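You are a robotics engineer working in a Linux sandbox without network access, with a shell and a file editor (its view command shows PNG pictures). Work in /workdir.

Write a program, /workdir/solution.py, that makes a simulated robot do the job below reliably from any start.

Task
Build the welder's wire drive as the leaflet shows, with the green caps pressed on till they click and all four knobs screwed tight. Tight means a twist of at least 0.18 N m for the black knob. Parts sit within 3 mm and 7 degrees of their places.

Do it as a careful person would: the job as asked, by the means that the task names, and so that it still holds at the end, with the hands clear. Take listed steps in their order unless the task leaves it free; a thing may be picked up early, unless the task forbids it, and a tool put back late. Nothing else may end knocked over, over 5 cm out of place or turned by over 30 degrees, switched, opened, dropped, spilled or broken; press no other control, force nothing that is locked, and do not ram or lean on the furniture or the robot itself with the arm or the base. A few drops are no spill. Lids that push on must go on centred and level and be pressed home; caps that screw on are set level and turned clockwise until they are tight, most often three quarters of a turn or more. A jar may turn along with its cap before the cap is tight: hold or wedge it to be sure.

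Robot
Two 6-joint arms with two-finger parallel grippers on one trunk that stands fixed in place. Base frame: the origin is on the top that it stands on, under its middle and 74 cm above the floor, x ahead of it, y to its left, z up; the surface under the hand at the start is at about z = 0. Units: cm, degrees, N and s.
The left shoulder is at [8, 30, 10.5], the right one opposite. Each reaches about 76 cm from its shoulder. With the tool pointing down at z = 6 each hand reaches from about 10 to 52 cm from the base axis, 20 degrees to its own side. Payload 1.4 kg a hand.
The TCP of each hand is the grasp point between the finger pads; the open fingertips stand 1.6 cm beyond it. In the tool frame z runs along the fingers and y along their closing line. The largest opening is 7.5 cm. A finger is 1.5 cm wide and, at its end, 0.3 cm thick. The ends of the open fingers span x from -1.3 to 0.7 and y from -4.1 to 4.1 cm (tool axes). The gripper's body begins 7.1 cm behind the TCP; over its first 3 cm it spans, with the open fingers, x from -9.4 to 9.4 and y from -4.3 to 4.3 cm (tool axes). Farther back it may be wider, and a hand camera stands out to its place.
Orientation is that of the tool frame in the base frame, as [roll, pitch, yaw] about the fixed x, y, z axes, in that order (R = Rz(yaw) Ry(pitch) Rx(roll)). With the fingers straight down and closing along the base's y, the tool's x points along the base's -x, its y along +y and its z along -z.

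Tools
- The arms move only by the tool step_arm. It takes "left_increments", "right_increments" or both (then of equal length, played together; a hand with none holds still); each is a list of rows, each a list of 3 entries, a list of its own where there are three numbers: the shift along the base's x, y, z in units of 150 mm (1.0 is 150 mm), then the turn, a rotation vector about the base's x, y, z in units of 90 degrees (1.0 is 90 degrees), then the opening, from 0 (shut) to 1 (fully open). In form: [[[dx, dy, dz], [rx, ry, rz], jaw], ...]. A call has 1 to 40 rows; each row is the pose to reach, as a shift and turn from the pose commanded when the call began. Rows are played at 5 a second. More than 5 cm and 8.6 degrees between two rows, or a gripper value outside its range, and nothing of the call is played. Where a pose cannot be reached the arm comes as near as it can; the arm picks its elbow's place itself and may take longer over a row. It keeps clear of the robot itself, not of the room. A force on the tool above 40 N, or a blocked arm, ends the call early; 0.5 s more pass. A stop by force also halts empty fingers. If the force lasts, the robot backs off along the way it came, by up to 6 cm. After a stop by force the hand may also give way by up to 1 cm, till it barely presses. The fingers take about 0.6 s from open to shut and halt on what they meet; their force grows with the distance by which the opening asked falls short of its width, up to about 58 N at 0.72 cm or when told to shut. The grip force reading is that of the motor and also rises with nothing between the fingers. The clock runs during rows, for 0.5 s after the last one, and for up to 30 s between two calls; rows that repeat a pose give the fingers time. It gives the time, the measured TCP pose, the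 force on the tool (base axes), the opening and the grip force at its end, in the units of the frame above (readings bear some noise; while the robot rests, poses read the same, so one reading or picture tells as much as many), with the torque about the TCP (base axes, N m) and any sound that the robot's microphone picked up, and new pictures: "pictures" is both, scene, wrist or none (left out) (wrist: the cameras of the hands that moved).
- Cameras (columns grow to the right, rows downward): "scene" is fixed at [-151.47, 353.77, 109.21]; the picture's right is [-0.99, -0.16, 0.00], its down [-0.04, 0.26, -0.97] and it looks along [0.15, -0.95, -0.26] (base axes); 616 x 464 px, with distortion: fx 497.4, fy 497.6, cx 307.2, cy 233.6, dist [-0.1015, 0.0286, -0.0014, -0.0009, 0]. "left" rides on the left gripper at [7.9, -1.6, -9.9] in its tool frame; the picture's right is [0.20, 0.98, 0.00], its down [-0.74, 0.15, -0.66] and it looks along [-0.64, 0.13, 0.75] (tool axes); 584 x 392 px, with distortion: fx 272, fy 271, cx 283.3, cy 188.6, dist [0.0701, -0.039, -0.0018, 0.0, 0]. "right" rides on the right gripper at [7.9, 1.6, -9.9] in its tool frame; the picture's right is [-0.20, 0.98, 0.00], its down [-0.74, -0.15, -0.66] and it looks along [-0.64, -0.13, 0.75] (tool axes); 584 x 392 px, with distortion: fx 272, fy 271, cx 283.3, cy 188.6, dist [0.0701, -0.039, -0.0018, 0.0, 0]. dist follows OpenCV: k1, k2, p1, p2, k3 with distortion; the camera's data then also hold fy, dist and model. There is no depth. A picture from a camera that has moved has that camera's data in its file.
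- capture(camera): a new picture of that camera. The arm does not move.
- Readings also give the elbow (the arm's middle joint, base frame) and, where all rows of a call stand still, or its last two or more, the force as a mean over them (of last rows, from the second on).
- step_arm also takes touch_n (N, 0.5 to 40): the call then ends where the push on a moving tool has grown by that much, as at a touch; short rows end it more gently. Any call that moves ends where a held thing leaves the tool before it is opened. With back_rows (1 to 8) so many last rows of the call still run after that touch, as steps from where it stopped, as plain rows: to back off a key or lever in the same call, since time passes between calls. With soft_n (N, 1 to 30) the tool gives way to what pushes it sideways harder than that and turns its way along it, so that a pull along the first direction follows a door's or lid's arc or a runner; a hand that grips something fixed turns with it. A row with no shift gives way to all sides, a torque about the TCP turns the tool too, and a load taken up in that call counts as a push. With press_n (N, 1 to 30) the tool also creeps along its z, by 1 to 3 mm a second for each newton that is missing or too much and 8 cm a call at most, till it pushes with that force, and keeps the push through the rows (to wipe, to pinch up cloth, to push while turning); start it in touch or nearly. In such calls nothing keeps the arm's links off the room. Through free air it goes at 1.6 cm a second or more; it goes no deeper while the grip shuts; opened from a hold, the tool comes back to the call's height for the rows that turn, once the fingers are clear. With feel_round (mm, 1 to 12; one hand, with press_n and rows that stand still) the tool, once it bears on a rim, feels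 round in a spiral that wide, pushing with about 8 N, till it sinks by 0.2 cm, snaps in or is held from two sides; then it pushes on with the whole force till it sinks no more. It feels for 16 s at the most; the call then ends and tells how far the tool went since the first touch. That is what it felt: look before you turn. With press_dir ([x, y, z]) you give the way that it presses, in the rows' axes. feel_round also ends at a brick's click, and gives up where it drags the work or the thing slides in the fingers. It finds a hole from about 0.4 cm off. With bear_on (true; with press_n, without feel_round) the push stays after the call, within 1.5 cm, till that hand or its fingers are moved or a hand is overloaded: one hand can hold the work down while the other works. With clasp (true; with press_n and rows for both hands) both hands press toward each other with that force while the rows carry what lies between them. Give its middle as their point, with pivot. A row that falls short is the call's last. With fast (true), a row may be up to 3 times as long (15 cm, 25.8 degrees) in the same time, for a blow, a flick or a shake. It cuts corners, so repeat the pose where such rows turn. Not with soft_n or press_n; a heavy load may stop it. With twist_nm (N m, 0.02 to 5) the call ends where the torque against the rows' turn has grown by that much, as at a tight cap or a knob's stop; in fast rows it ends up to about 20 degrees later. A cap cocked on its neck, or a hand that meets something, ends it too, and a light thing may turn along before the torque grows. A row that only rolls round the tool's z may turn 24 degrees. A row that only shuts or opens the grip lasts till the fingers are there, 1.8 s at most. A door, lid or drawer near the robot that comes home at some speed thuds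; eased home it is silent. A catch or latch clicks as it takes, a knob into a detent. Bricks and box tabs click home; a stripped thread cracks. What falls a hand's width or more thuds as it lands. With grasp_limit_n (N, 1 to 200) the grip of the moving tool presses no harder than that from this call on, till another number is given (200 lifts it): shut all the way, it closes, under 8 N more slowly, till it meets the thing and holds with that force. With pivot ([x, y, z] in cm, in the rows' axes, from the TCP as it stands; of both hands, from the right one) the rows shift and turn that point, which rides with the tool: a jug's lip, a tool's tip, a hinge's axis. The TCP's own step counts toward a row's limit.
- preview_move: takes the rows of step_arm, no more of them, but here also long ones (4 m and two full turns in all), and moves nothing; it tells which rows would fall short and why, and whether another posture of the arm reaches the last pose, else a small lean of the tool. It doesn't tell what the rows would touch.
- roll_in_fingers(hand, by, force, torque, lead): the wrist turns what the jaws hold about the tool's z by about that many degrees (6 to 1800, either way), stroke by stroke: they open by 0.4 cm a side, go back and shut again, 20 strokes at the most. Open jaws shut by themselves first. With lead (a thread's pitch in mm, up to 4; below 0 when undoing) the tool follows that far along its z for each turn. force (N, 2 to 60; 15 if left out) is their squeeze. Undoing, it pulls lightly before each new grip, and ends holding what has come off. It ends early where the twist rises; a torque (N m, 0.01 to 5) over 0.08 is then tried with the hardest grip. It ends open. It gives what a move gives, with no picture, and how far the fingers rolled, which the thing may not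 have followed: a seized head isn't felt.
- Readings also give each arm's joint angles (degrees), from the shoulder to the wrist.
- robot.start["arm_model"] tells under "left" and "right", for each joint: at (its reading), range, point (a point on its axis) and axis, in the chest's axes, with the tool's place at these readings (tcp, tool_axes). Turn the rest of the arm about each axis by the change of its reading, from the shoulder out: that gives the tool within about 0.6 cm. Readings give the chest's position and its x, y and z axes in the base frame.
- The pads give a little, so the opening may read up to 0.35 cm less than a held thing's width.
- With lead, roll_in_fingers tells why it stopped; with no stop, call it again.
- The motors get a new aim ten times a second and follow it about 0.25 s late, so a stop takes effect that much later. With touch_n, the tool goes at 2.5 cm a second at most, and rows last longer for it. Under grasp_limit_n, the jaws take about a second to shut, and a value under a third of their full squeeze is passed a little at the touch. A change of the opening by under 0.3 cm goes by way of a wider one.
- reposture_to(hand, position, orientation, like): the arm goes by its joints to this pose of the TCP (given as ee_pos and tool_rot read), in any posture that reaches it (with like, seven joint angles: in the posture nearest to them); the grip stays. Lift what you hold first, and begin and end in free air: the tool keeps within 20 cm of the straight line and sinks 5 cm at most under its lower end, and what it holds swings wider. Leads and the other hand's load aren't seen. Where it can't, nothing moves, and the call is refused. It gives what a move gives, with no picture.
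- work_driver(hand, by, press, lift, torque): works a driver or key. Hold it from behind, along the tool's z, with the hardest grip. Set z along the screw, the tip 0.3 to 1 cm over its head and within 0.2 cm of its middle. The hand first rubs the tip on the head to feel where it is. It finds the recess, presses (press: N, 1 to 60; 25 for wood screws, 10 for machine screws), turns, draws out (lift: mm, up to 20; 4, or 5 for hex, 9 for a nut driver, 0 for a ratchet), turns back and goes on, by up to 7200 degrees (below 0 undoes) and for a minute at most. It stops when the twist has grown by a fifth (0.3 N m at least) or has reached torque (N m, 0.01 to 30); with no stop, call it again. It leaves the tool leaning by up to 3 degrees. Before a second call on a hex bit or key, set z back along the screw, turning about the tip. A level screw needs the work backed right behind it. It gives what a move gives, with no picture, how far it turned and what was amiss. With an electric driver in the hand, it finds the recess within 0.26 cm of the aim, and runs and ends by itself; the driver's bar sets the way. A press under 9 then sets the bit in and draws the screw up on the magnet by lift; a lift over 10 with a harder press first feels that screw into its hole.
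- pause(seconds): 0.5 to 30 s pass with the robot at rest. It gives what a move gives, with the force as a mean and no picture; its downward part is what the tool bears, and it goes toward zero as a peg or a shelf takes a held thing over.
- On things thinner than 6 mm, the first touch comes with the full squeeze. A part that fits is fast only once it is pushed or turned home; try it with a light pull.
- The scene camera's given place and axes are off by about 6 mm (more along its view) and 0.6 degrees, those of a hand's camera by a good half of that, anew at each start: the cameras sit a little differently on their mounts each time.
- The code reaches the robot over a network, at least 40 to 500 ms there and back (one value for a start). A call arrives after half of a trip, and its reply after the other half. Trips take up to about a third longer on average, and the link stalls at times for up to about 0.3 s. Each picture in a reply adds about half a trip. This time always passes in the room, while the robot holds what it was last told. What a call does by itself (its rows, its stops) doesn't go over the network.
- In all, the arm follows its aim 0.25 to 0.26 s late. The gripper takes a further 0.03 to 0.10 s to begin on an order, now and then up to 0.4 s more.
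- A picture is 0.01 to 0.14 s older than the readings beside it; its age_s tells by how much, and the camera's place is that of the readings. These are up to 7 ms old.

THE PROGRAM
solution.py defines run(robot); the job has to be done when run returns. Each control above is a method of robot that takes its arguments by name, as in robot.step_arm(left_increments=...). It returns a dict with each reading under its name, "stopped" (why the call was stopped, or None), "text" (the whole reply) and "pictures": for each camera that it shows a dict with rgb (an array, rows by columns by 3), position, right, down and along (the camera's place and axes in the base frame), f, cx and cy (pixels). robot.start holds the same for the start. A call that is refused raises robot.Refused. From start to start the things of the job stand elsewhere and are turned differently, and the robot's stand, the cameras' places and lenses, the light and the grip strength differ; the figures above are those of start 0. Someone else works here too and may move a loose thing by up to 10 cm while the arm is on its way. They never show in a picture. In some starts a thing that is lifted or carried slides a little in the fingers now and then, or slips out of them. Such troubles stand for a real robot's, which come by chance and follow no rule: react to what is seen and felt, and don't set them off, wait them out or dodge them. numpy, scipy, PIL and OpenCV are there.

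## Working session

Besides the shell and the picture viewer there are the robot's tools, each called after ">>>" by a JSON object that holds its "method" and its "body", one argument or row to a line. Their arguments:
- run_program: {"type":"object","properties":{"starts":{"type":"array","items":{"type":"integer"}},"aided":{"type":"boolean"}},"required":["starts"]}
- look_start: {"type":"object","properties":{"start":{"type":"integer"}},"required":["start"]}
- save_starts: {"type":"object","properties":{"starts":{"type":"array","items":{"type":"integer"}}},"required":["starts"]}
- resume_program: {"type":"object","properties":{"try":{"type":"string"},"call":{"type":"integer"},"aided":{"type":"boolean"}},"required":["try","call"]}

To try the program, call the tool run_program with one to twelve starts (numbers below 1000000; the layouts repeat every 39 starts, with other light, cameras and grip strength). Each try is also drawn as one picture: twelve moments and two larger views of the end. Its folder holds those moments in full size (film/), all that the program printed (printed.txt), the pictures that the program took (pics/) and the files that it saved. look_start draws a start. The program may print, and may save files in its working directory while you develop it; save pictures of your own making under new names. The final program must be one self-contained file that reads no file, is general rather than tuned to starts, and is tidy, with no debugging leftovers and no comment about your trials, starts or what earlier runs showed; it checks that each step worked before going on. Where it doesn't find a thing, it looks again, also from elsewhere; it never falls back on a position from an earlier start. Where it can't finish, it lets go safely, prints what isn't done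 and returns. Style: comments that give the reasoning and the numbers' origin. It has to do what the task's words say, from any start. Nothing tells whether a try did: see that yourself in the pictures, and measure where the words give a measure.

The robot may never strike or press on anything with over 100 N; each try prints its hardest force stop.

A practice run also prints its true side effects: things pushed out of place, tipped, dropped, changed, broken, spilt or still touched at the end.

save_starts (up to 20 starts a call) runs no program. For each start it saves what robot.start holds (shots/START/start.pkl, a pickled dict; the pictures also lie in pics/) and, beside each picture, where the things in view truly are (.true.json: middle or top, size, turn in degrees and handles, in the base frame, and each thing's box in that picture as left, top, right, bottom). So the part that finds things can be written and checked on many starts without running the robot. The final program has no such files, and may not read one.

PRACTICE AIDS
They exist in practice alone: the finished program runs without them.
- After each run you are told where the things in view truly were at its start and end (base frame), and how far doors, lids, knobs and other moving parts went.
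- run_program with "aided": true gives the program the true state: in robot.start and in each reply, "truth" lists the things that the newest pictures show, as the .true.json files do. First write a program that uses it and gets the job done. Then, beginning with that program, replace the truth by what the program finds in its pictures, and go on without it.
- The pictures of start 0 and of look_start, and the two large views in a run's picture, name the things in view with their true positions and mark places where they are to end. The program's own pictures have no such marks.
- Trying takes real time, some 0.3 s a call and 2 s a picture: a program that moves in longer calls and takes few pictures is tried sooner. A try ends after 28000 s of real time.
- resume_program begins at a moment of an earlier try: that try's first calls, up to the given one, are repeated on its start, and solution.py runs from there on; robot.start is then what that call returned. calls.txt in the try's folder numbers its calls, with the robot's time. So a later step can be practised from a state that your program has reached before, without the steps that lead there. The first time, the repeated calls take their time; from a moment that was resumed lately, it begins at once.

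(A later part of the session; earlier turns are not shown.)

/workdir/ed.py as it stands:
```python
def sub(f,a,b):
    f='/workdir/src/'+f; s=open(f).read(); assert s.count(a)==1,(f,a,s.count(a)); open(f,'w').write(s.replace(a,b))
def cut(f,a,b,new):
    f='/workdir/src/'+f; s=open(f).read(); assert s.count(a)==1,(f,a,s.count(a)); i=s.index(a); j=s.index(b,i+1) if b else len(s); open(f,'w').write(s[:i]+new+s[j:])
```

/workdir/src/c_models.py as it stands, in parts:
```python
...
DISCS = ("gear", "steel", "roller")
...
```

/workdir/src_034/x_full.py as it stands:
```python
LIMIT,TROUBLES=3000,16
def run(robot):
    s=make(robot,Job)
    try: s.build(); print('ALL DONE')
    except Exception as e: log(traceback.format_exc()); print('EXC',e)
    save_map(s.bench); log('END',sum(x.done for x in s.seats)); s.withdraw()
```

```bash
cd /workdir && ls && wc -l src/*.py && cat src/g_strays.py
```

```text
P_body.pkl
P_finger.pkl
P_parts.pkl
above.pkl
base0.py
calls.py
cands.pkl
cands.py
caps.pkl
cast.pkl
close.pkl
dev.py
e1.py
ed.py
final.py
head.txt
held.pkl
kin.pkl
lst.py
lst2.py
mk.sh
mkfinal.py
mont.py
o0.pkl
o0.txt
o1.pkl
o1.txt
outl.pkl
p1.py
p2.py
p3.py
p4.py
p5.py
p6.py
p7.py
pics
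posed.pkl
replay.py
runs
see.py
shots
solution.py
src
src_013
src_016
src_020
src_022
src_032
src_033
src_034
src_old
start0
stiff.pkl
strays.pkl
t1.py
t10.py
t11.py
t12.py
t13.py
t14.py
t15.py
t16.py
t17.py
t2.py
t20.py
t21.py
t22.py
t23.py
t24.py
t25.py
t26.py
t27.py
t28.py
t29.py
t3.py
t30.py
t31.pkl
t31.py
t32.py
t33.py
t34.py
t35.py
t36.py
t37.py
t38.py
t39.py
t4.py
t40.py
t41.py
t42.py
t43.py
t44.py
t45.py
t46.py
t47.py
t48.py
t49.py
t5.py
t50.py
t51.py
t52.py
t53.py
t53b.py
t54.py
t55.py
t56.py
t57.py
t58.py
t59.py
t6.py
t60.py
t61.py
t62.py
t63.py
t64.py
t65.py
t66.py
t67.py
t68.py
t69.py
t7.py
t70.py
t71.py
t72.py
t73.py
t74.py
t75.py
t75.sh
t8.py
t9.py
t_kin.py
t_log.py
tr.sh
viz.py
where.py
   158 src/a_geom.py
    88 src/b_shape.py
   177 src/c_models.py
   212 src/d_view.py
   263 src/e_arm.py
   168 src/f_find.py
   269 src/g_bench.py
   131 src/g_strays.py
    87 src/h_ways.py
   196 src/i_grasps.py
   128 src/j_job.py
    34 src/k_seats.py
   335 src/l_fitter.py
   142 src/m_run.py
    36 src/x_basic.py
    73 src/x_dev.py
    16 src/x_drop.py
    17 src/x_far.py
     6 src/x_full.py
    16 src/x_prev.py
    12 src/x_prev2.py
    10 src/x_prev3.py
    16 src/x_probe.py
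    16 src/x_rub.py
     7 src/x_run10.py
    18 src/x_run11.py
    59 src/x_run12.py
    39 src/x_run13.py
    51 src/x_run8.py
    17 src/x_run9.py
     6 src/x_survey.py
  2803 total


# ----------------------------------------------------------------------------
# A part that has fallen onto the body lies anyhow among the others. It takes several pictures to find it.
# ----------------------------------------------------------------------------
@functools.lru_cache(maxsize=None)
def skin(kind):
    """Points spread evenly over a part's faces, their normals, and whether each has the part's own colour."""
    shape = SHAPES[kind]
    points = np.random.default_rng(0).uniform(shape.corners.min(0), shape.corners.max(0), (5000, 3))
    points = points[abs(shape.distance(points) + 0.07) < 0.07][:60]
    normals = unit(np.transpose([shape.distance(points + 0.01 * axis) - shape.distance(points) for axis in (X, Y, Z)]))
    return points, normals, Shape(shape.solids[:COLOURED.get(kind)]).distance(points) < 0


class Clues:
    """The edges in a picture of the body, and the colours of a kind of part, that no known thing explains."""

    def __init__(self, bench, view, blockers, kind):
        self.view, self.blockers, self.kind = view, blockers, kind
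        hidden, plate = grown(view.silhouette(*blockers[0][:2]), 5), view.silhouette(BODY, bench.body)
        seen, bright, warm = view.colours(hidden), view.rgb.mean(2), cv2.GaussianBlur(view.ratios @ [1, -1], (0, 0), 1)
        like, bare = np.isin(seen, FAMILY[kind][0]), plate & (seen == GREY)
        if kind in BLACK:
            like = bright < 0.6 * np.percentile(bright[bare], 60) * np.where(like, 1, 0.4)
        if kind == "gear":  # it is 0.11 warmer than the plate
            like &= warm > np.median(warm[bare]) + 0.05
        expected = (~plate | (kind == "steel")) & (seen == GREY)
        for part in sorted(bench.built + bench.loose, key=lambda part: -norm(part.middle - view.eye)):
            alike = part.kind in FAMILY[kind][1] and (part.kind in BLACK) == (kind in BLACK)
            expected[grown(view.silhouette(part.shape, part.T), 2 * alike)] = alike
        self.colour = np.select([hidden, ~like, ~expected], [0, -0.5, 1])
        # An edge is a complex number with twice its normal's angle, so that clutter of all directions cancels out.
        tensor = np.sum((view.slopes[0] + 1j * view.slopes[1]) ** 2, 2) + 1e-9
        clear = np.maximum(abs(tensor) ** 0.5 - view.grain, 0)
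        known = np.zeros_like(hidden)
        for shape, T in bench.things():
            known[tuple(view.outline(shape, T, blockers)[1].round().astype(int).T[::-1])] = True
        self.edges = tensor / abs(tensor) * clear / (clear + 3 + view.grain + 0.1 * bright) * ~(hidden | grown(known, 2))

    def by_colour(self, poses):
        """How much of the part, in each of these poses, would lie on unexplained colour."""
        points, normals, coloured = skin(self.kind)
        sight = unit(np.einsum("ni,nij->nj", self.view.eye - poses[:, :3, 3], poses[:, :3, :3]))
        areas = 4 * np.maximum(sight @ normals[coloured].T, 0)
        return np.mean(areas * self.view.sample(self.colour, apply(poses, points[coloured]), 0), 1)

    def by_edges(self, poses):
        """How much of its outline would lie on unexplained edges."""
        shape, view = SHAPES[self.kind], self.view
        some = np.random.default_rng(0).permutation(len(shape.points))[:200]
        points, sides = shape.points[some], shape.sides[:, some]
        eyes = np.einsum("ni,nij->nj", view.eye - poses[:, :3, 3], poses[:, :3, :3])
        one, other = eyes @ sides.transpose(0, 2, 1) > np.sum(sides * points, 2)[:, None]
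        shown = (one != other) | (shape.sharp[some] & one)
        start, end = (view.project(apply(poses, at)[shown]) for at in (points, points + shape.strokes[some]))
        evidence = -np.real(view.at(self.edges, start, 0) * (unit(end - start) @ [1, -1j]) ** 2)
        return np.bincount(np.nonzero(shown)[0], evidence, len(poses)) / (shown.sum(1) + 10)


class StraySearch:
    """Very many random poses are rated; the best climb on by ever smaller random steps, and are then fitted exactly."""

    CELL = 0.25

    def __init__(self, bench, pictures, kind, chance):
        self.body, self.kind, self.shape, self.chance = bench.body, kind, SHAPES[kind], chance
        self.clues = [Clues(bench, *picture, kind) for picture in pictures]
        self.space = grid(*(np.arange(low, high + 2, self.CELL) for low, high in zip(PLATE_REACH * [-1, -1, 0] - 0.5, PLATE_REACH)))
        self.room = np.array([bench.clearance(apply(bench.body, layer), reach=1) for layer in self.space])
        core = self.shape.solids[int(kind in ("arm", "knob"))]
        self.centre = (core.min(0) + core.max(0)) / 2

    def poses(self, centres, turns):
        poses = np.tile(np.eye(4), (len(centres), 1, 1))
        poses[:, :3, :3], poses[:, :3, 3] = turns.as_matrix(), centres - turns.apply(self.centre)
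        return poses

    def rate(self, poses, edges):
        """A pose has to explain the clues, and the part has to lie on something and in nothing."""
        cells = (apply(inv(self.body) @ poses, skin(self.kind)[0]) - self.space[0, 0, 0]) / self.CELL
        gaps = ndimage.map_coordinates(self.room, cells.T, order=1, cval=1)
        return (np.mean([0.3 * clue.by_colour(poses) + (clue.by_edges(poses) if edges else 0) for clue in self.clues], 0)
                + 3 * np.minimum(gaps + 0.05, 0).mean(0) - 0.2 * np.maximum(gaps.min(0) - 0.5, 0))

    def climb(self, centres, turns, counts, steps):
        """Each round keeps fewer poses and tries 11 steps from each. Gives the last ones, the best first."""
        heirs = 1
        for count, step in zip(np.geomspace(*counts, 20).astype(int), np.geomspace(*steps, 20)):
            batches = np.array_split(self.poses(centres, turns), len(centres) // 300 + 1)
            # Colour draws from farther than edges do, but steel has the plate's colour.
            rates = np.concatenate([self.rate(batch, self.kind == "steel" or step < 0.25) for batch in batches])
            best = np.arange(0, len(rates), heirs) + rates.reshape(-1, heirs).argmax(1)
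            best, heirs = best[np.argsort(-rates[best])[:count]], 12
            result, best = (centres[best], turns[best]), best.repeat(heirs)
            shifts, swings = self.chance.normal(0, step, (2, len(best), 3)) * self.chance.uniform(0, 1.5, (2, len(best), 1))
            shifts[::heirs] = swings[::heirs] = 0
            centres, turns = centres[best] + shifts, turns[best] * Rotation.from_rotvec(swings * 1.5 / self.shape.radius)
        return result

    def fit(self, T):
        """Fit the part picture by picture, each time with only the doubt that the pictures before have left."""
        if self.kind in DISCS and T[2, 2] < 0:  # their two faces are alike
            T = upside_down(self.kind, T)
        spread, matches = spread_of(0.15, 7), []
        for clue in self.clues * 2:
            matches.append(match := clue.view.fit(self.shape, T, spread, clue.blockers))
            if match.support > 0.3:
                T, spread = match.T, np.linalg.cholesky(inv(inv(spread @ spread.T) + match.information) + spread_of(0.04, 1.5) ** 2)
        support = np.average([match.support for match in matches], weights=[match.length + 1 for match in matches])
        rating = self.rate(T[None], True)[0]
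        log('   stray', self.kind, apply(inv(self.body) @ T, self.shape.middle), T[:3, 2], f'rate {rating:.2f} sup {support:.2f}')
        return Part(self.kind, T, 20, rating + support)

    def result(self):
        """The stray part, or None. One that is there scores over 0.75, mere clutter under 0.55."""
        centres = apply(self.body, self.space[(self.room > 0.4) & (self.room < self.shape.radius)])
        if self.kind != "steel":
            odds = np.exp(5 * np.mean([clue.view.sample(cv2.blur(clue.colour, (19, 19)), centres, 0) for clue in self.clues], 0))
            centres = self.chance.choice(centres, 25000, p=odds / odds.sum())
        centres, turns = self.climb(centres, Rotation.random(len(centres), self.chance), (700, 30), (0.5, 0.06))
        # All but the discs look much alike after quarter turns, so each of those gets its chance: roughly, and then exactly.
        quarters, n = Rotation.create_group("C2" if self.kind in DISCS else "O"), np.arange(240)
        poses = self.poses(*self.climb(centres[n // 24], turns[n // 24] * quarters[n % len(quarters)], (240, 60), (0.35, 0.03)))
        apart = []
        for T in poses:
            if not any(np.less(gap(nearest(self.kind, other, T), T), (0.5, 25)).all() for other in apart):
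                apart.append(T)
        T = max(map(self.fit, apart[:10]), key=lambda part: part.score).T
        best = max((self.fit(T @ turned(np.eye(4), R, self.centre)) for R in quarters.as_matrix()), key=lambda part: part.score)
        return best if best.score > THRESH else None
```

```bash
cd /workdir && cat src/m_run.py && cat src/x_full.py && cat t75.py t75.sh
```

```text
# ----------------------------------------------------------------------------
# The job.
# ----------------------------------------------------------------------------
SETBACKS = (Trouble, ValueError, IndexError, cv2.error)  # an odd picture can leave a fit with nothing to work on


class Job(Fitter):
    def __init__(self, robot):
        super().__init__(robot)
        self.seats, self.searches, self.setback = leaflet(), 0, None

    def fetchable(self, kind):
        """The loose parts of a kind, searched for if none is known. One that fell onto the body has to come off first."""
        bench = self.bench
        for n in range(40):
            parts = [part for part in bench.loose if part.kind == kind]
            if parts and not (bench.strays.get(kind) and kind in self.missing()):
                return [part for part in parts if part.on_body] or parts
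            log('search', kind)
            self.searches += 1
            if kind in bench.strays and n % 6 == 2 and (pictures := self.body_pictures()):
                bench.strays[kind] = False
                SPY.note('stray', dict(n=SPY.n, kind=kind, count=len(pictures), body=bench.body, built=[(p.kind, p.T) for p in bench.built], views=[(v.camera, v.cast, b[0][1]) for v, b in pictures]))
                if stray := StraySearch(bench, pictures, kind, self.chance).result():
                    log('STRAY', kind, f'{stray.score:.2f} tilt {angle(stray.T[:3, 2], Z):.0f}', true_error(self, stray))
                    bench.loose.append(stray)
            else:
                self.search(kind, (18, 30) if n % 2 else (24, 40))
        raise Trouble(f"no {kind} can be found")

    def first_move(self, route, part, seat):
        """The same route, part and seat; or, where that is worth it, those that first put it or a neighbour in a better place."""
        loose, fetching = self.bench.loose, self.route(part, None)
        options = [(route.cost, route, part, seat), (fetching.cost + 10 * HOP, fetching, part, None)]
        for other in [other for other in loose if other is not part and norm(other.middle - part.middle) < 15]:
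            loose.remove(other)
            cost = self.route(part, seat).cost + HOP
            loose.append(other)
            if cost < route.cost:
                clearing = self.route(other, None)
                options.append((cost + clearing.cost + HOP * other.failures, clearing, other, None))
        return min(options, key=lambda option: option[0])[1:]

    def advance(self, parts, seats):
        """Bring one of these parts to one of these seats, or a stop nearer to it, or clear the way to it."""
        options = [(self.route(part, seat), part, seat) for part in parts for seat in seats]
        route, part, seat = min(options, key=lambda option: option[0].cost + HOP * option[1].failures)
        if route.cost > 6 * HOP:
            route, part, seat = self.first_move(route, part, seat)
        try:
            if route.cost == np.inf:
                self.bench.caution = max(self.bench.caution - 0.15, 0.7)
                around = part.middle + np.vstack([circle(radius, 0) for radius in (0, 4, 8)])
                self.look_at(around, np.ones(len(around)), (18, 34))
            route, grasp = self.approach(part, seat, route)
            with self.attempt(grasp):
                self.pick(part, route, grasp)
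        except Trouble:
            part.failures += 1
            if part.failures % 3 == 0:  # it may never have been there; if it is, a search finds it again
                self.bench.lose(part)
            raise
        self.bench.caution = 1.0
        if route.stop is not None:
            self.set_down(route.arm, route.drop)
        elif seat:
            self.fit_in(route.arm, seat)
        else:
            self.put_away(route.arm)

    def empty_hands(self):
        """Put down what a hand still holds. If it has slipped out, the search for it begins below the hand."""
        for arm in self.arms:
            if arm.held:
                arm.grip(0)
            if arm.held and arm.width > 0.5:
                self.put_away(arm)
            if arm.held and arm.width > 0.5:
                raise Trouble(f"the {arm.held.kind} cannot be put down")
            if arm.held:
                arm.held.T = arm.tool @ inv(arm.hold)
                log('LOST', arm.held.kind, arm.held.middle)
                self.bench.lose(arm.held)
                self.bench.flat.discard(arm.held.kind)
                arm.held = None

    def open_seats(self):
        """The open seats of the leaflet's first unfinished step. A pop does not tell which cap came off, so it opens all."""
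        caps = [seat for seat in self.seats if seat.kind == "cap" and seat.part]
        for seat in caps:
            seat.done = self.link.clicks >= len(caps)
        seats = [seat for seat in self.seats if not seat.done]
        return [seat for seat in seats if seat.kind == seats[0].kind]

    def work_on(self, seats):
        """Fasten a part that sits in one of these seats, or else bring one nearer."""
        self.empty_hands()
        kind, filled = seats[0].kind, [seat for seat in seats if seat.part]
        if filled:
            seat = min(filled, key=lambda seat: (seat.fastenings, -self.bench.built.index(seat.part)))
            seat.fastenings += 1
            (self.press_home if kind == "cap" else self.tighten)(seat)
        else:
            self.advance(self.fetchable(kind), seats)

    def build(self):
        if self.bench.body is None:
            self.get_bearings()
        log('SURVEY', [a.name for a in self.arms], self.missing(), len(self.bench.loose), SPY.npic)
        tries = {kind: 10 + 10 * count for kind, count in KIT.items()}
        while seats := self.open_seats():
            save_state(self)
            kind = seats[0].kind
            tries[kind] -= 1
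            if tries[kind] < 0 or self.searches > 150:
                raise Trouble(f"the {kind} gives too much trouble")
            try:
                self.work_on(seats)
            except SETBACKS as trouble:
                log('TROUBLE', trouble if isinstance(trouble, Trouble) else traceback.format_exc())
                self.setback = trouble

    def withdraw(self):
        with contextlib.suppress(*SETBACKS):
            self.empty_hands()
        for arm in self.bench.arms * 2:
            with contextlib.suppress(*SETBACKS):
                if abs(arm.joints - PARK).max() > 5:
                    self.travel(arm, PARK)


def run(robot):
    job = Job(robot)
    try:
        job.build()
    except SETBACKS as trouble:
        print(f"Giving up, since {trouble}. The last setback: {job.setback}.")
    job.withdraw()
    undone = [seat.kind for seat in job.seats if not seat.done]
    print(f"Not built in or not fastened: {', '.join(undone)}." if undone else "The wire drive is built.")
LIMIT,TROUBLES=220,8
def run(robot):
    s=make(robot,Job)
    try: s.build(); print('ALL DONE')
    except Exception as e: log(traceback.format_exc()); print('EXC',e)
    save_map(s.bench); log('END',sum(x.done for x in s.seats)); s.withdraw()
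from t74 import *
dev.THRESH=0
sel=[c for c in C if not (c['run'][-1]=='2' and c['n']>1910) and not (c['kind']=='roller' and c['run'][-1]=='1' and c['n'] not in (1265,1422,1510,1745)) and not (c['run'][-1]=='3' and c['n']>700)]
if len(sys.argv)>2: sel=[c for c in sel if c['kind'] in sys.argv[2:] or str(c['n']) in sys.argv[2:]]
ims=[]
for c in sel[int(sys.argv[1])::2]:
    b,P=setup(c); t=time.time(); L=[]; dev.log=lambda *a:L.append(a[-1].split()[1::2]); p=StraySearch(b,P,c['kind'],np.random.default_rng(1)).result(); e='-'; L=np.array(L,float); L=L[np.argsort(-L.sum(1))]
    if c['true']:
        d=norm(p.middle-c['true']['m']); a=angle(p.T[:3,2],Z); da=min(abs(a-c['true']['tilt']),abs(180-a-c['true']['tilt']) if c['kind'] in DISCS else 999); e='ok' if d<.25 and da<9 else f'BAD {d:.1f} {da:.0f}'
        if L[0,1]<.5 or d<3 and e!='ok': ims+=[crop(v,dict(rgb=v.rgb.astype('uint8')),p.middle,4,[(p.shape,p.T,bl,(0,255,255))],200,str(c['n'])) for v,bl in P]
    print(c['run'][-1],c['n'],c['kind'],L[0],e,f'{time.time()-t:.0f}s',end=' | ',flush=True)
pickle.dump(ims,open(f'o{sys.argv[1]}.pkl','wb'))
(python t75.py 0 "$@" > o0.txt 2>&1 & python t75.py 1 "$@" > o1.txt 2>&1; wait); cat o0.txt o1.txt; python -c "
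import pickle;from mont import mont
I=sum((pickle.load(open(f'o{i}.pkl','rb')) for i in (0,1)),[]); I and mont(I,'pics/m.png',8,1,False)"
```

```bash
cd /workdir && cp -r src src_040 && python - <<'E'
from ed import *
sub('g_strays.py','''        # All but the discs look much alike after quarter turns, so each of those gets its chance: roughly, and then exactly.
        quarters, n = Rotation.create_group("C2" if self.kind in DISCS else "O"), np.arange(240)''','''        # A part looks much alike after quarter turns, so each of those gets its chance: roughly, and then exactly.
        quarters, n = Rotation.create_group("O"), np.arange(240)''')
E
time sh t75.sh roller yellow tensioner gear steel
```

```text
1 114 gear [0.46 0.56] ok 20s | 1 290 gear [0.5  0.56] ok 22s | 1 574 tensioner [0.3  0.56] ok 17s | 1 723 tensioner [0.35 0.57] ok 16s | 1 1108 steel [0.26 0.61] ok 34s | 1 1265 roller [0.2  0.23] - 17s | 1 1510 roller [0.11 0.33] - 16s | 2 166 gear [0.62 0.66] ok 21s | 2 324 gear [0.69 0.66] ok 19s | 2 360 gear [0.67 0.65] ok 23s | 2 654 tensioner [0.34 0.55] ok 15s | 2 757 yellow [0.4  0.56] BAD 0.9 0 15s | 2 1083 steel [0.38 0.6 ] BAD 9.1 28 36s | 2 1384 roller [0.48 0.59] ok 17s | 3 166 gear [0.62 0.56] ok 25s | 3 240 gear [0.38 0.5 ] ok 25s | 3 484 tensioner [0.3  0.57] ok 15s | 3 651 tensioner [0.33 0.56] BAD 5.8 2 14s | 3 699 tensioner [0.34 0.53] ok 15s | 1 264 gear [0.51 0.55] ok 22s | 1 318 gear [0.54 0.62] ok 23s | 1 701 tensioner [0.37 0.56] ok 15s | 1 928 yellow [0.34 0.64] ok 13s | 1 1153 steel [0.25 0.57] ok 34s | 1 1422 roller [0.26 0.26] - 17s | 1 1745 roller [0.17 0.22] - 14s | 2 286 gear [0.58 0.66] BAD 9.8 5 23s | 2 342 gear [0.66 0.65] ok 20s | 2 636 tensioner [0.42 0.6 ] ok 15s | 2 672 tensioner [0.46 0.57] ok 17s | 2 821 yellow [0.04 0.45] -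 14s | 2 1323 steel [0.29 0.61] ok 35s | 2 1470 roller [0.44 0.61] ok 17s | 3 218 gear [0.32 0.49] ok 25s | 3 263 gear [0.42 0.53] ok 24s | 3 629 tensioner [0.26 0.54] ok 15s | 3 676 tensioner [0.39 0.45] BAD 0.7 3 15s | 
real	6m23.177s
user	12m5.693s
sys	0m1.231s
```

```bash
cd /workdir && cat src/l_fitter.py
```

```text
# ----------------------------------------------------------------------------
# Handling the parts.
# ----------------------------------------------------------------------------
GRIP = 40  # N; at this the pads slip on a knob at about 0.4 N m, which spares its thread
KNOB_OPENING = 3.7


class Fitter(Scout):
    def route(self, part, seat):
        return Route(self.bench, self.arms, part, seat)

    @contextlib.contextmanager
    def attempt(self, tool):
        """If the work inside goes wrong, later plans shy away from this tool pose."""
        try:
            yield
        except Trouble:
            self.bench.mishaps.append(tool)
            raise

    def approach(self, part, seat, route):
        """Bring a hand over a part and look, until the part lies as the plan took it to. Gives the route and the grasp."""
        bench, kind = self.bench, part.kind
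        for n in range(4):
            if route.cost == np.inf:
                raise Trouble(f"there is no way to take the {part.kind}")
            arm, before, planned = route.arm, part.T, part.T @ route.hold
            with self.attempt(planned):
                self.travel(arm, arm.calibration.inverse(backed(planned, HOVER)), route.opening)
                view = arm.look()
                if not part.on_body:
                    bench.notice(arm, view, anew=part)
                if part.T is before:  # glare or neighbours spoil its colour, so its edges have to do
                    match = bench.measure(arm, view, part)
                    if match.support > (0.3 if part.on_body else 0.5) and part in bench.loose:
                        part.T = match.T
                    else:
                        bench.lose(part)
                if part.T is before or part.kind != kind:
                    raise Trouble(f"the {kind} is not where it was")
            grasp = min(part.T @ likenesses(part.kind) @ route.hold, key=lambda tool: gap(tool, planned)[1])
            log('approach', part.kind, part.middle, part.rest, arm.name, f'cost {route.cost:.1f} lean {angle(grasp[:3, 2], -Z):.0f} score {part.score:.1f}', np.array(gap(grasp, planned)), route.stop is not None, true_error(self, part))
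            if np.less(gap(grasp, planned), (0.9 + 0.1 * n, 10 + 3 * n)).all():
                return route, grasp
            route = self.route(part, seat)
        raise Trouble(f"the {part.kind} looks different each time")

    def pick(self, part, route, grasp):
        arm = route.arm
        if arm.reach(backed(grasp, 1.8), 0.25):
            arm.reach(grasp, 0.13)
        short = apply(inv(grasp), arm.tool[:3, 3])
        log('  at grasp', short)
        # The tips are to stop 0.3 cm above the table, so they may meet it first. They would spring if they shut bearing on it.
        reached = norm(short * [1, 1, 0.6]) < 1.35 - self.bench.caution + self.bench.misses[part.kind, route.width] / 20
        if reached and short[2] < -0.25:
            arm.slide(arm.tool)
        if reached:
            arm.grip(0, grasp_limit_n=GRIP)
        if not reached or not -0.7 < arm.width - route.width < 0.3 or part.on_body and self.stays_down(arm):
            self.bench.misses[part.kind, route.width] += 1
            arm.grip(route.opening)
            arm.slide(backed(grasp, HOVER))
            arm.follow([arm.raised(arm.aim, 2.5)])
            raise Trouble(f"the fingers missed the {part.kind}")
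        arm.held, arm.hold = part, inv(part.T) @ grasp @ pose(None, apply(inv(grasp), arm.tool[:3, 3]) * [1, 0, 1])
        self.bench.loose.remove(part)
        self.bench.misses.clear()
        arm.slide(shifted(grasp, max(PLATE_HEIGHT + POST_TOP + 0.6 - part.T[2, 3], 1.5) * Z) if part.on_body
                  else shifted(backed(grasp, HOVER - 1.5), 1.5 * Z))
        self.measure_hold(arm, arm.look(), first=True)

    def measure_hold(self, arm, view, first=False):
        """Fit the part in the fingers: as it was, as if it had slid and turned between the pads, and at first also upside down."""
        part, T, doubt = arm.held, inv(arm.hold), 0.2 if first else 0.08
        view = view.seen_from(arm.mount)
        spin = spread_of(0, 1, T[:3, :3] @ part.shape.middle)[:, 3:] @ T[:3, 2] * (7 if part.kind in ROUND else 10 * doubt)
        guesses = [(way, spread_of((doubt, 0.04, doubt), 3 * doubt)) for way in either_way_up(part.kind, T)[:1 + first]]
        guesses.append((T, spread_of((0.5, 0.04, 0.5), (1.5, 15, 1.5))))
        matches = [view.fit(part.shape, guess, np.c_[spread, spin], [arm.fingers(view)]) for guess, spread in guesses]
        match = max(matches, key=lambda match: match.support + 0.08 * (match is matches[0]))  # more freedom alone gains less
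        log('  hold', f'w {arm.width:.2f} sup', np.array([m.support for m in matches]), apply(match.T, part.shape.middle) - apply(T, part.shape.middle), rotvec(match.T @ inv(T)))
        SPY.note('hold', dict(n=SPY.n, kind=part.kind, T0=T, T=match.T, mount=arm.mount, w=arm.width, h=arm.name, sup=match.support))
        if match.support < 0.2 or arm.width < 0.5:
            raise Trouble(f"the {part.kind} is not in the fingers as it should be")
        arm.hold, part.T = inv(match.T), arm.tool @ match.T

    def let_go(self, arm, away, extra=0.8):
        part, tool = arm.held, arm.tool
        part.T, arm.held = tool @ inv(arm.hold), None
        self.bench.loose.append(part)
        arm.slide(shifted(tool, -0.1 * Z))  # or the hand would spring to its command as it opens
        arm.grip(arm.width + extra)
        for _ in range(3):
            if arm.slide(shifted(tool, away), 0.8) and gap(arm.tool, shifted(tool, away))[0] < 0.8:
                break
        arm.follow([arm.raised(arm.aim, 2)])

    def set_down(self, arm, drop, slack=1.0):
        """Set the held part down on the table, with the tool within `slack` of this pose."""
        with self.attempt(drop):
            self.travel(arm, arm.calibration.inverse(shifted(drop, 3 * Z)))
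            with contextlib.suppress(Trouble):
                self.measure_hold(arm, arm.look())
            corners = apply(drop @ inv(arm.hold), arm.held.shape.corners)
            drop = shifted(drop, (self.bench.floor.height(corners.mean(0)) - corners[:, 2].min()) * Z)
            arm.reach(shifted(drop, Z), 0.3)
            arm.slide(shifted(drop, -0.3 * Z), 0.4)
            log('  set down', (arm.tool @ inv(arm.hold))[:3, 3], arm.tool[:3, 3] - drop[:3, 3], arm.reading('wrist_force'))
            if gap(arm.tool, drop)[0] > slack:
                arm.slide(shifted(drop, 4 * Z))
                raise Trouble(f"the {arm.held.kind} does not get down to the table")
        self.let_go(arm, -3 * drop[:3, 2], 1.5)

    def put_away(self, arm):
        """Get a part that cannot be put in as it is held back onto the table; at worst askew, with the fingers straight down."""
        part, options = arm.held, []
        for T, rest in zip(*places(self.bench, [arm], part)):
            for hold, drawback in (arm.hold, HOP * bool(rest)), (pose(DOWN, 3.5 * Z), 5 * HOP):
                cost, drop, _ = stance(self.bench, arm, part, T, hold, arm.width, 3)
                options.append((cost + drawback, drop))
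        for cost, drop in sorted(options, key=lambda option: option[0])[:8]:
            if arm.held and arm.width > 0.5 and cost < np.inf:
                with contextlib.suppress(Trouble):
                    self.set_down(arm, drop, 2.5)  # it may have slid down in the fingers

    def watch_body(self, arm, view):
        """Find the body in a picture. It stands loose, so a misfit beyond the arm's errors means that it has been moved."""
        bench = self.bench
        borne = [part for part in bench.built + bench.loose if part.on_body]

        def fit(T, spread):
            blockers = [(part.shape, T @ inv(bench.body) @ part.T, 0.1) for part in borne]
            return view.fit(BODY, T, spread, blockers + arm.blockers(view))

        match = fit(bench.body, spread_of(0.2, 0.5, bench.body[:3, 3] - view.eye))
        if match.support < 0.36:  # a right fit finds half of the edges, a wrong one a sixth
            wide = spread_of((1.3, 1.3, 0.1), (0.3, 0.3, 7))
            guesses = [fit(shifted(bench.body, offset), wide) for offset in box(range(-9, 10, 3), range(-9, 10, 3), [0])]
            match = fit(max(guesses + [match], key=lambda guess: (guess.support - 0.2) * guess.length).T, wide / 3)
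        log('  body', f'sup {match.support:.2f}', match.T[:3, 3] - bench.body[:3, 3], rotvec(match.T @ inv(bench.body)))
        if match.support < 0.3:
            raise Trouble("the body does not show as it should")
        if gap(match.T, bench.body)[0] > 0.8 or abs(rotvec(match.T @ inv(bench.body))[2]) > 1.2:
            log('BODY MOVED')
            move = pose(rot(Z, heading(match.T[:3, 0])), [*match.T[:2, 3], PLATE_HEIGHT]) @ inv(bench.body)
            bench.body = move @ bench.body
            for part in borne:
                part.T = move @ part.T
        self.learn(arm, view, match)

    def body_pictures(self):
        """Up to four close views of the plate from unlike sides, each with its blockers."""
        points = apply(self.bench.body, box(range(-6, 7, 3), range(-9, 10, 3), [1]))
        weights, pictures = np.ones(len(points)), []
        for _ in range(8):
            if len(pictures) < 4 and (arm := self.face(points, weights, (18, 27), [view.eye for view, _ in pictures])):
                view = arm.look()
                with contextlib.suppress(Trouble):
                    self.watch_body(arm, view)
                    pictures.append((view, self.bench.blockers(arm, view)))
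                    weights[view.shows(points, [arm.fingers(view)], 15)] /= 3
        return pictures

    def sight(self, arm, seat):
        """Take a picture over the body. Gives the view and the seat's pose as this arm has to aim for it."""
        bench, view = self.bench, arm.look()
        if arm.held:
            self.measure_hold(arm, view)
        self.watch_body(arm, view)
        if arm.held:
            arm.held.T = view.camera @ inv(arm.hold @ arm.mount)
            log('  part', apply(inv(seat.pose(bench.body)), arm.held.T[:3, 3]), f'tilt {angle(arm.held.T[:3, 2], Z):.1f}', true_error(self, arm.held))
        if seat.on:
            carrier = seat.on.part
            spread = spread_of((0.02, 0.02, 0.01), (0.1, 0.1, 1.5), carrier.middle - carrier.T[:3, 3])
            found = view.fit(carrier.shape, carrier.T, spread, bench.blockers(arm, view, carrier))
            log('  carrier', f'sup {found.support:.2f} len {found.length:.0f}', apply(inv(seat.on.pose(bench.body)) @ found.T, 5.5 * X) - 5.5 * X)
            carrier.T = found.T
        SPY.note('sight', dict(n=SPY.n, camera=view.camera, mount=arm.mount, w=arm.width, h=arm.name, body=bench.body, seat=(seat.kind, seat.pose(bench.body)), held=arm.held and arm.held.T, built=[(p.kind, p.T) for p in bench.built]))
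        return view, arm.tool @ arm.mount @ inv(view.camera) @ seat.pose(bench.body)

    def lower(self, arm, tool, seat):
        """Lower the held part until the tool has this pose. Where it bears on a rim before that, rub it in."""
        def height():
            return arm.tool[2, 3] - tool[2, 3]

        arm.reach(shifted(tool, (seat.entry + 0.4) * Z), 0.07)
        log('  above', arm.tool[:3, 3] - tool[:3, 3])
        # Once on its pin, a pressure roller is drawn back, or it might come to sit on the steel roller's rim.
        wanted, rubs, aside = height(), 0, 0.35 * self.bench.body[:3, 0] * (seat.kind == "roller")
        while wanted > 0:
            if aside.any() and height() < seat.entry - 0.4:
                arm.shift(aside)
                aside = 0 * aside
            step = 1.2 if wanted > 1.0 else wanted + 0.4
            arm.shift(-step * Z)
            wanted -= step
            log('  down', f'{wanted:.2f}', arm.tool[:3, 3] - tool[:3, 3], arm.reading('wrist_force'))
            if height() > max(wanted + 0.55, 0.28):
                rubs += 1
                if rubs > 3 or not arm.rub():
                    return False
                log('  felt', arm.tool[:3, 3] - tool[:3, 3], arm.reading('wrist_force'), rotvec(arm.tool @ inv(tool)))
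                wanted = max(height(), 0.01)
                arm.slide(pose(tool[:3, :3], arm.tool[:3, 3]))
        return True

    def stays_down(self, arm):
        """Whether the held part stands a pull of about 4 N, as a knob does once its thread has caught. 7 N would tip the body."""
        start = arm.tool
        arm.slide(shifted(start, 0.9 * Z), 0.3, rest=2)
        risen = arm.tool[2, 3] - start[2, 3]
        log('  pull', f'{risen:.2f}', arm.reading('wrist_force'))
        arm.slide(shifted(start, -0.3 * Z), 0.4)
        return risen < 0.4

    def fit_in(self, arm, seat):
        """Take the held part to its seat, put it in, and look whether it sits right."""
        bench, part, lift, clicks = self.bench, arm.held, seat.entry + LIFT, self.link.clicks
        cost, tool, _ = stance(bench, arm, part, shifted(seat.pose(bench.body), 0.3 * Z), arm.hold, arm.width, lift - 0.4, fussy=True)
        if cost == np.inf:
            bench.mishaps.append(seat.pose(bench.body) @ arm.hold)
            raise Trouble(f"the {part.kind} cannot be put in as it is held")
        log('fit_in', f'cost {cost:.1f} lean {angle(tool[:3, 2], -Z):.0f}', arm.calibration.inverse(tool).round())
        with self.attempt(tool):
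            self.travel(arm, arm.calibration.inverse(shifted(tool, (lift - 0.3) * Z)))
            for _ in range(3):
                tool = nearest(part.kind, self.sight(arm, seat)[1], arm.tool @ inv(arm.hold)) @ arm.hold
                self.lower(arm, tool, seat)
                if self.link.clicks > clicks:
                    break
                view, _ = self.sight(arm, seat)
                if view.across(part.T[:3, 3], seat.pose(bench.body)[:3, 3]) < 0.25 and gap(part.T, seat.pose(bench.body))[0] < 0.5:
                    break
                if seat.kind == "knob" and self.stays_down(arm):
                    break
                arm.reach(shifted(tool, lift * Z), 0.3)
            else:
                raise Trouble(f"the {part.kind} does not go in")
            self.let_go(arm, min(lift, 2.5) * Z)
            if self.link.clicks <= clicks:  # a cap that has clicked is home, and would now lift its arm along
                self.check(arm, part, seat)
        bench.loose.remove(part)
        bench.built.append(part)
        seat.part, seat.done = part, seat.kind not in ("cap", "knob")

    def check(self, arm, part, seat):
        """Look whether a part sits in its seat."""
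        view, _ = self.sight(arm, seat)
        goal = part.T = nearest(part.kind, seat.pose(self.bench.body), part.T)
        match = self.bench.measure(arm, view, part, shift=0.15, turn=5)
        off = view.across(apply(match.T, part.shape.middle), part.middle)
        turn = gap(match.T, nearest(part.kind, goal, match.T))[1]
        log('  RESULT', part.kind, f'sup {match.support:.2f} off {off:.2f} turn {turn:.1f}', true_error(self, part))
        if match.support < 0.2 or off > (0.45 if seat.on else 0.25) or turn > 7:  # a pressure arm swings a little unseen
            part.T = match.T
            raise Trouble(f"the {part.kind} does not sit right")

    def press_home(self, seat):
        """Push on a cap with shut fingers until it clicks. The arm gives way by a cm for each 6 N, so this ends near 25 N."""
        cap, clicks, options = seat.part, self.link.clicks, []
        for arm, pitch in itertools.product(self.arms, range(-21, 22, 7)):
            # Of leaning fingers, the lower corner goes on the cap's middle.
            hold = pose(rot(Y, pitch) @ DOWN, cap.shape.corners.max(0) * Z) @ pose(None, (np.clip(pitch / 30, -0.45, 0.45), 0, -TIP))
            options.append((*stance(self.bench, arm, cap, cap.T, hold, 0, 1.5, fussy=True)[:2], arm))
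        cost, tool, arm = min(options, key=lambda option: option[0])
        if cost == np.inf:
            raise Trouble("no hand can press the cap")
        with self.attempt(tool):
            self.travel(arm, arm.calibration.inverse(shifted(tool, 1.5 * Z)), 0.1)
        tool = shifted(tool, self.sight(arm, seat)[1][:3, 3] - cap.T[:3, 3])
        arm.reach(shifted(tool, 0.5 * Z))
        for _ in range(5):
            if self.link.clicks > clicks or not arm.shift(-Z):
                break
            log('  press', arm.tool[:3, 3] - tool[:3, 3], arm.reading('wrist_force'))
        arm.shift(-0.5 * Z)
        arm.slide(shifted(tool, 1.5 * Z))
        arm.follow([arm.raised(arm.aim, 2)], 3)
        self.check(arm, cap, seat)

    def tighten(self, seat):
        """Screw a knob down, stroke by stroke, until it stands a twist of about 0.3 N m."""
        def twist():
            """The hand's roll trails its command by a degree for each 0.13 N m, friction included."""
            return 0.13 * rotvec(arm.model.forward(arm.joints) @ inv(arm.model.forward(arm.aim)))[2]

        def nudge(turn):
            arm.slide(turned(tools[0], rot(Z, -turn), tools[0][:3, 3]))
            log('    twist', f'{twist() - idle:.2f}', arm.reading('torque')[2], arm.reading('finger_force'))
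            return twist()

        arm, tools = stroke(self.bench, self.arms, seat.part, KNOB_OPENING)
        log('tighten', arm.name, 8 * len(tools), f'lean {angle(tools[0][:3, 2], -Z):.0f}')
        self.travel(arm, arm.raised(arm.calibration.inverse(tools[0]), 2.8), KNOB_OPENING)
        self.sight(arm, seat)
        # A command 0.5 cm too low pushes with 3 N, so that the thread bites.
        back, forth = arm.calibration.inverse(tools), arm.calibration.inverse(shifted(tools, -0.5 * Z))
        arm.follow([back[0]])
        arm.reach(tools[0])
        stiff, idle = 0, 0.09  # how many grips in a row have met resistance, and the twist that open fingers show
        for _ in range(6 + 8 * 45 // len(tools)):  # the thread has six turns, and a turn has 45 rows
            idle = np.mean([nudge(turn) for turn in (3, 5, 7)]) if stiff else idle
            arm.grip(0, grasp_limit_n=1.5 * GRIP if stiff or seat.turns > 7 else GRIP)
            if abs(arm.width - 2.6) > 0.4:
                break
            if stiff:
                greatest = 0
                for turn in np.arange(10.5, 29, 3.5):  # no such step can add more than 0.2 N m
                    greatest = greatest if greatest > 0.29 else max(greatest, nudge(turn) - idle)
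                seat.done = greatest > (0.29 if stiff < 3 else 0.22)  # a weak grip may slip before the higher mark
                stiff = (stiff + 1) * (greatest > 0.15)
            else:
                stiff = not arm.play(forth, twist_nm=0.27) or twist() > idle + 0.09
            end = np.argmin(abs(back[:, 5] - arm.joints[5]))
            seat.turns += end / 45
            log('   stroke', f'{seat.turns:.2f} lag {twist():.2f}', arm.tool[:3, 3] - tools[end][:3, 3], arm.reading('wrist_force'), arm.reading('torque')[2])
            arm.slide(arm.tool)
            arm.grip(KNOB_OPENING)
            if seat.done and seat.turns > 3:
                break
            if seat.done:  # stuck this early it is cocked, so it is turned back for a new start
                log('COCKED')
                arm.play(back[end:])
                arm.grip(0)
                seat.done, seat.turns, stiff, end = False, 0, 0, -1
            arm.play(back[end::-1])
        arm.grip(KNOB_OPENING)
        arm.follow([arm.raised(arm.aim, 4)])
        if not seat.done:
            raise Trouble("the knob does not get tight")
        seat.part.T = shifted(seat.part.T, (THREAD_END - THREAD_START) * Z)
```

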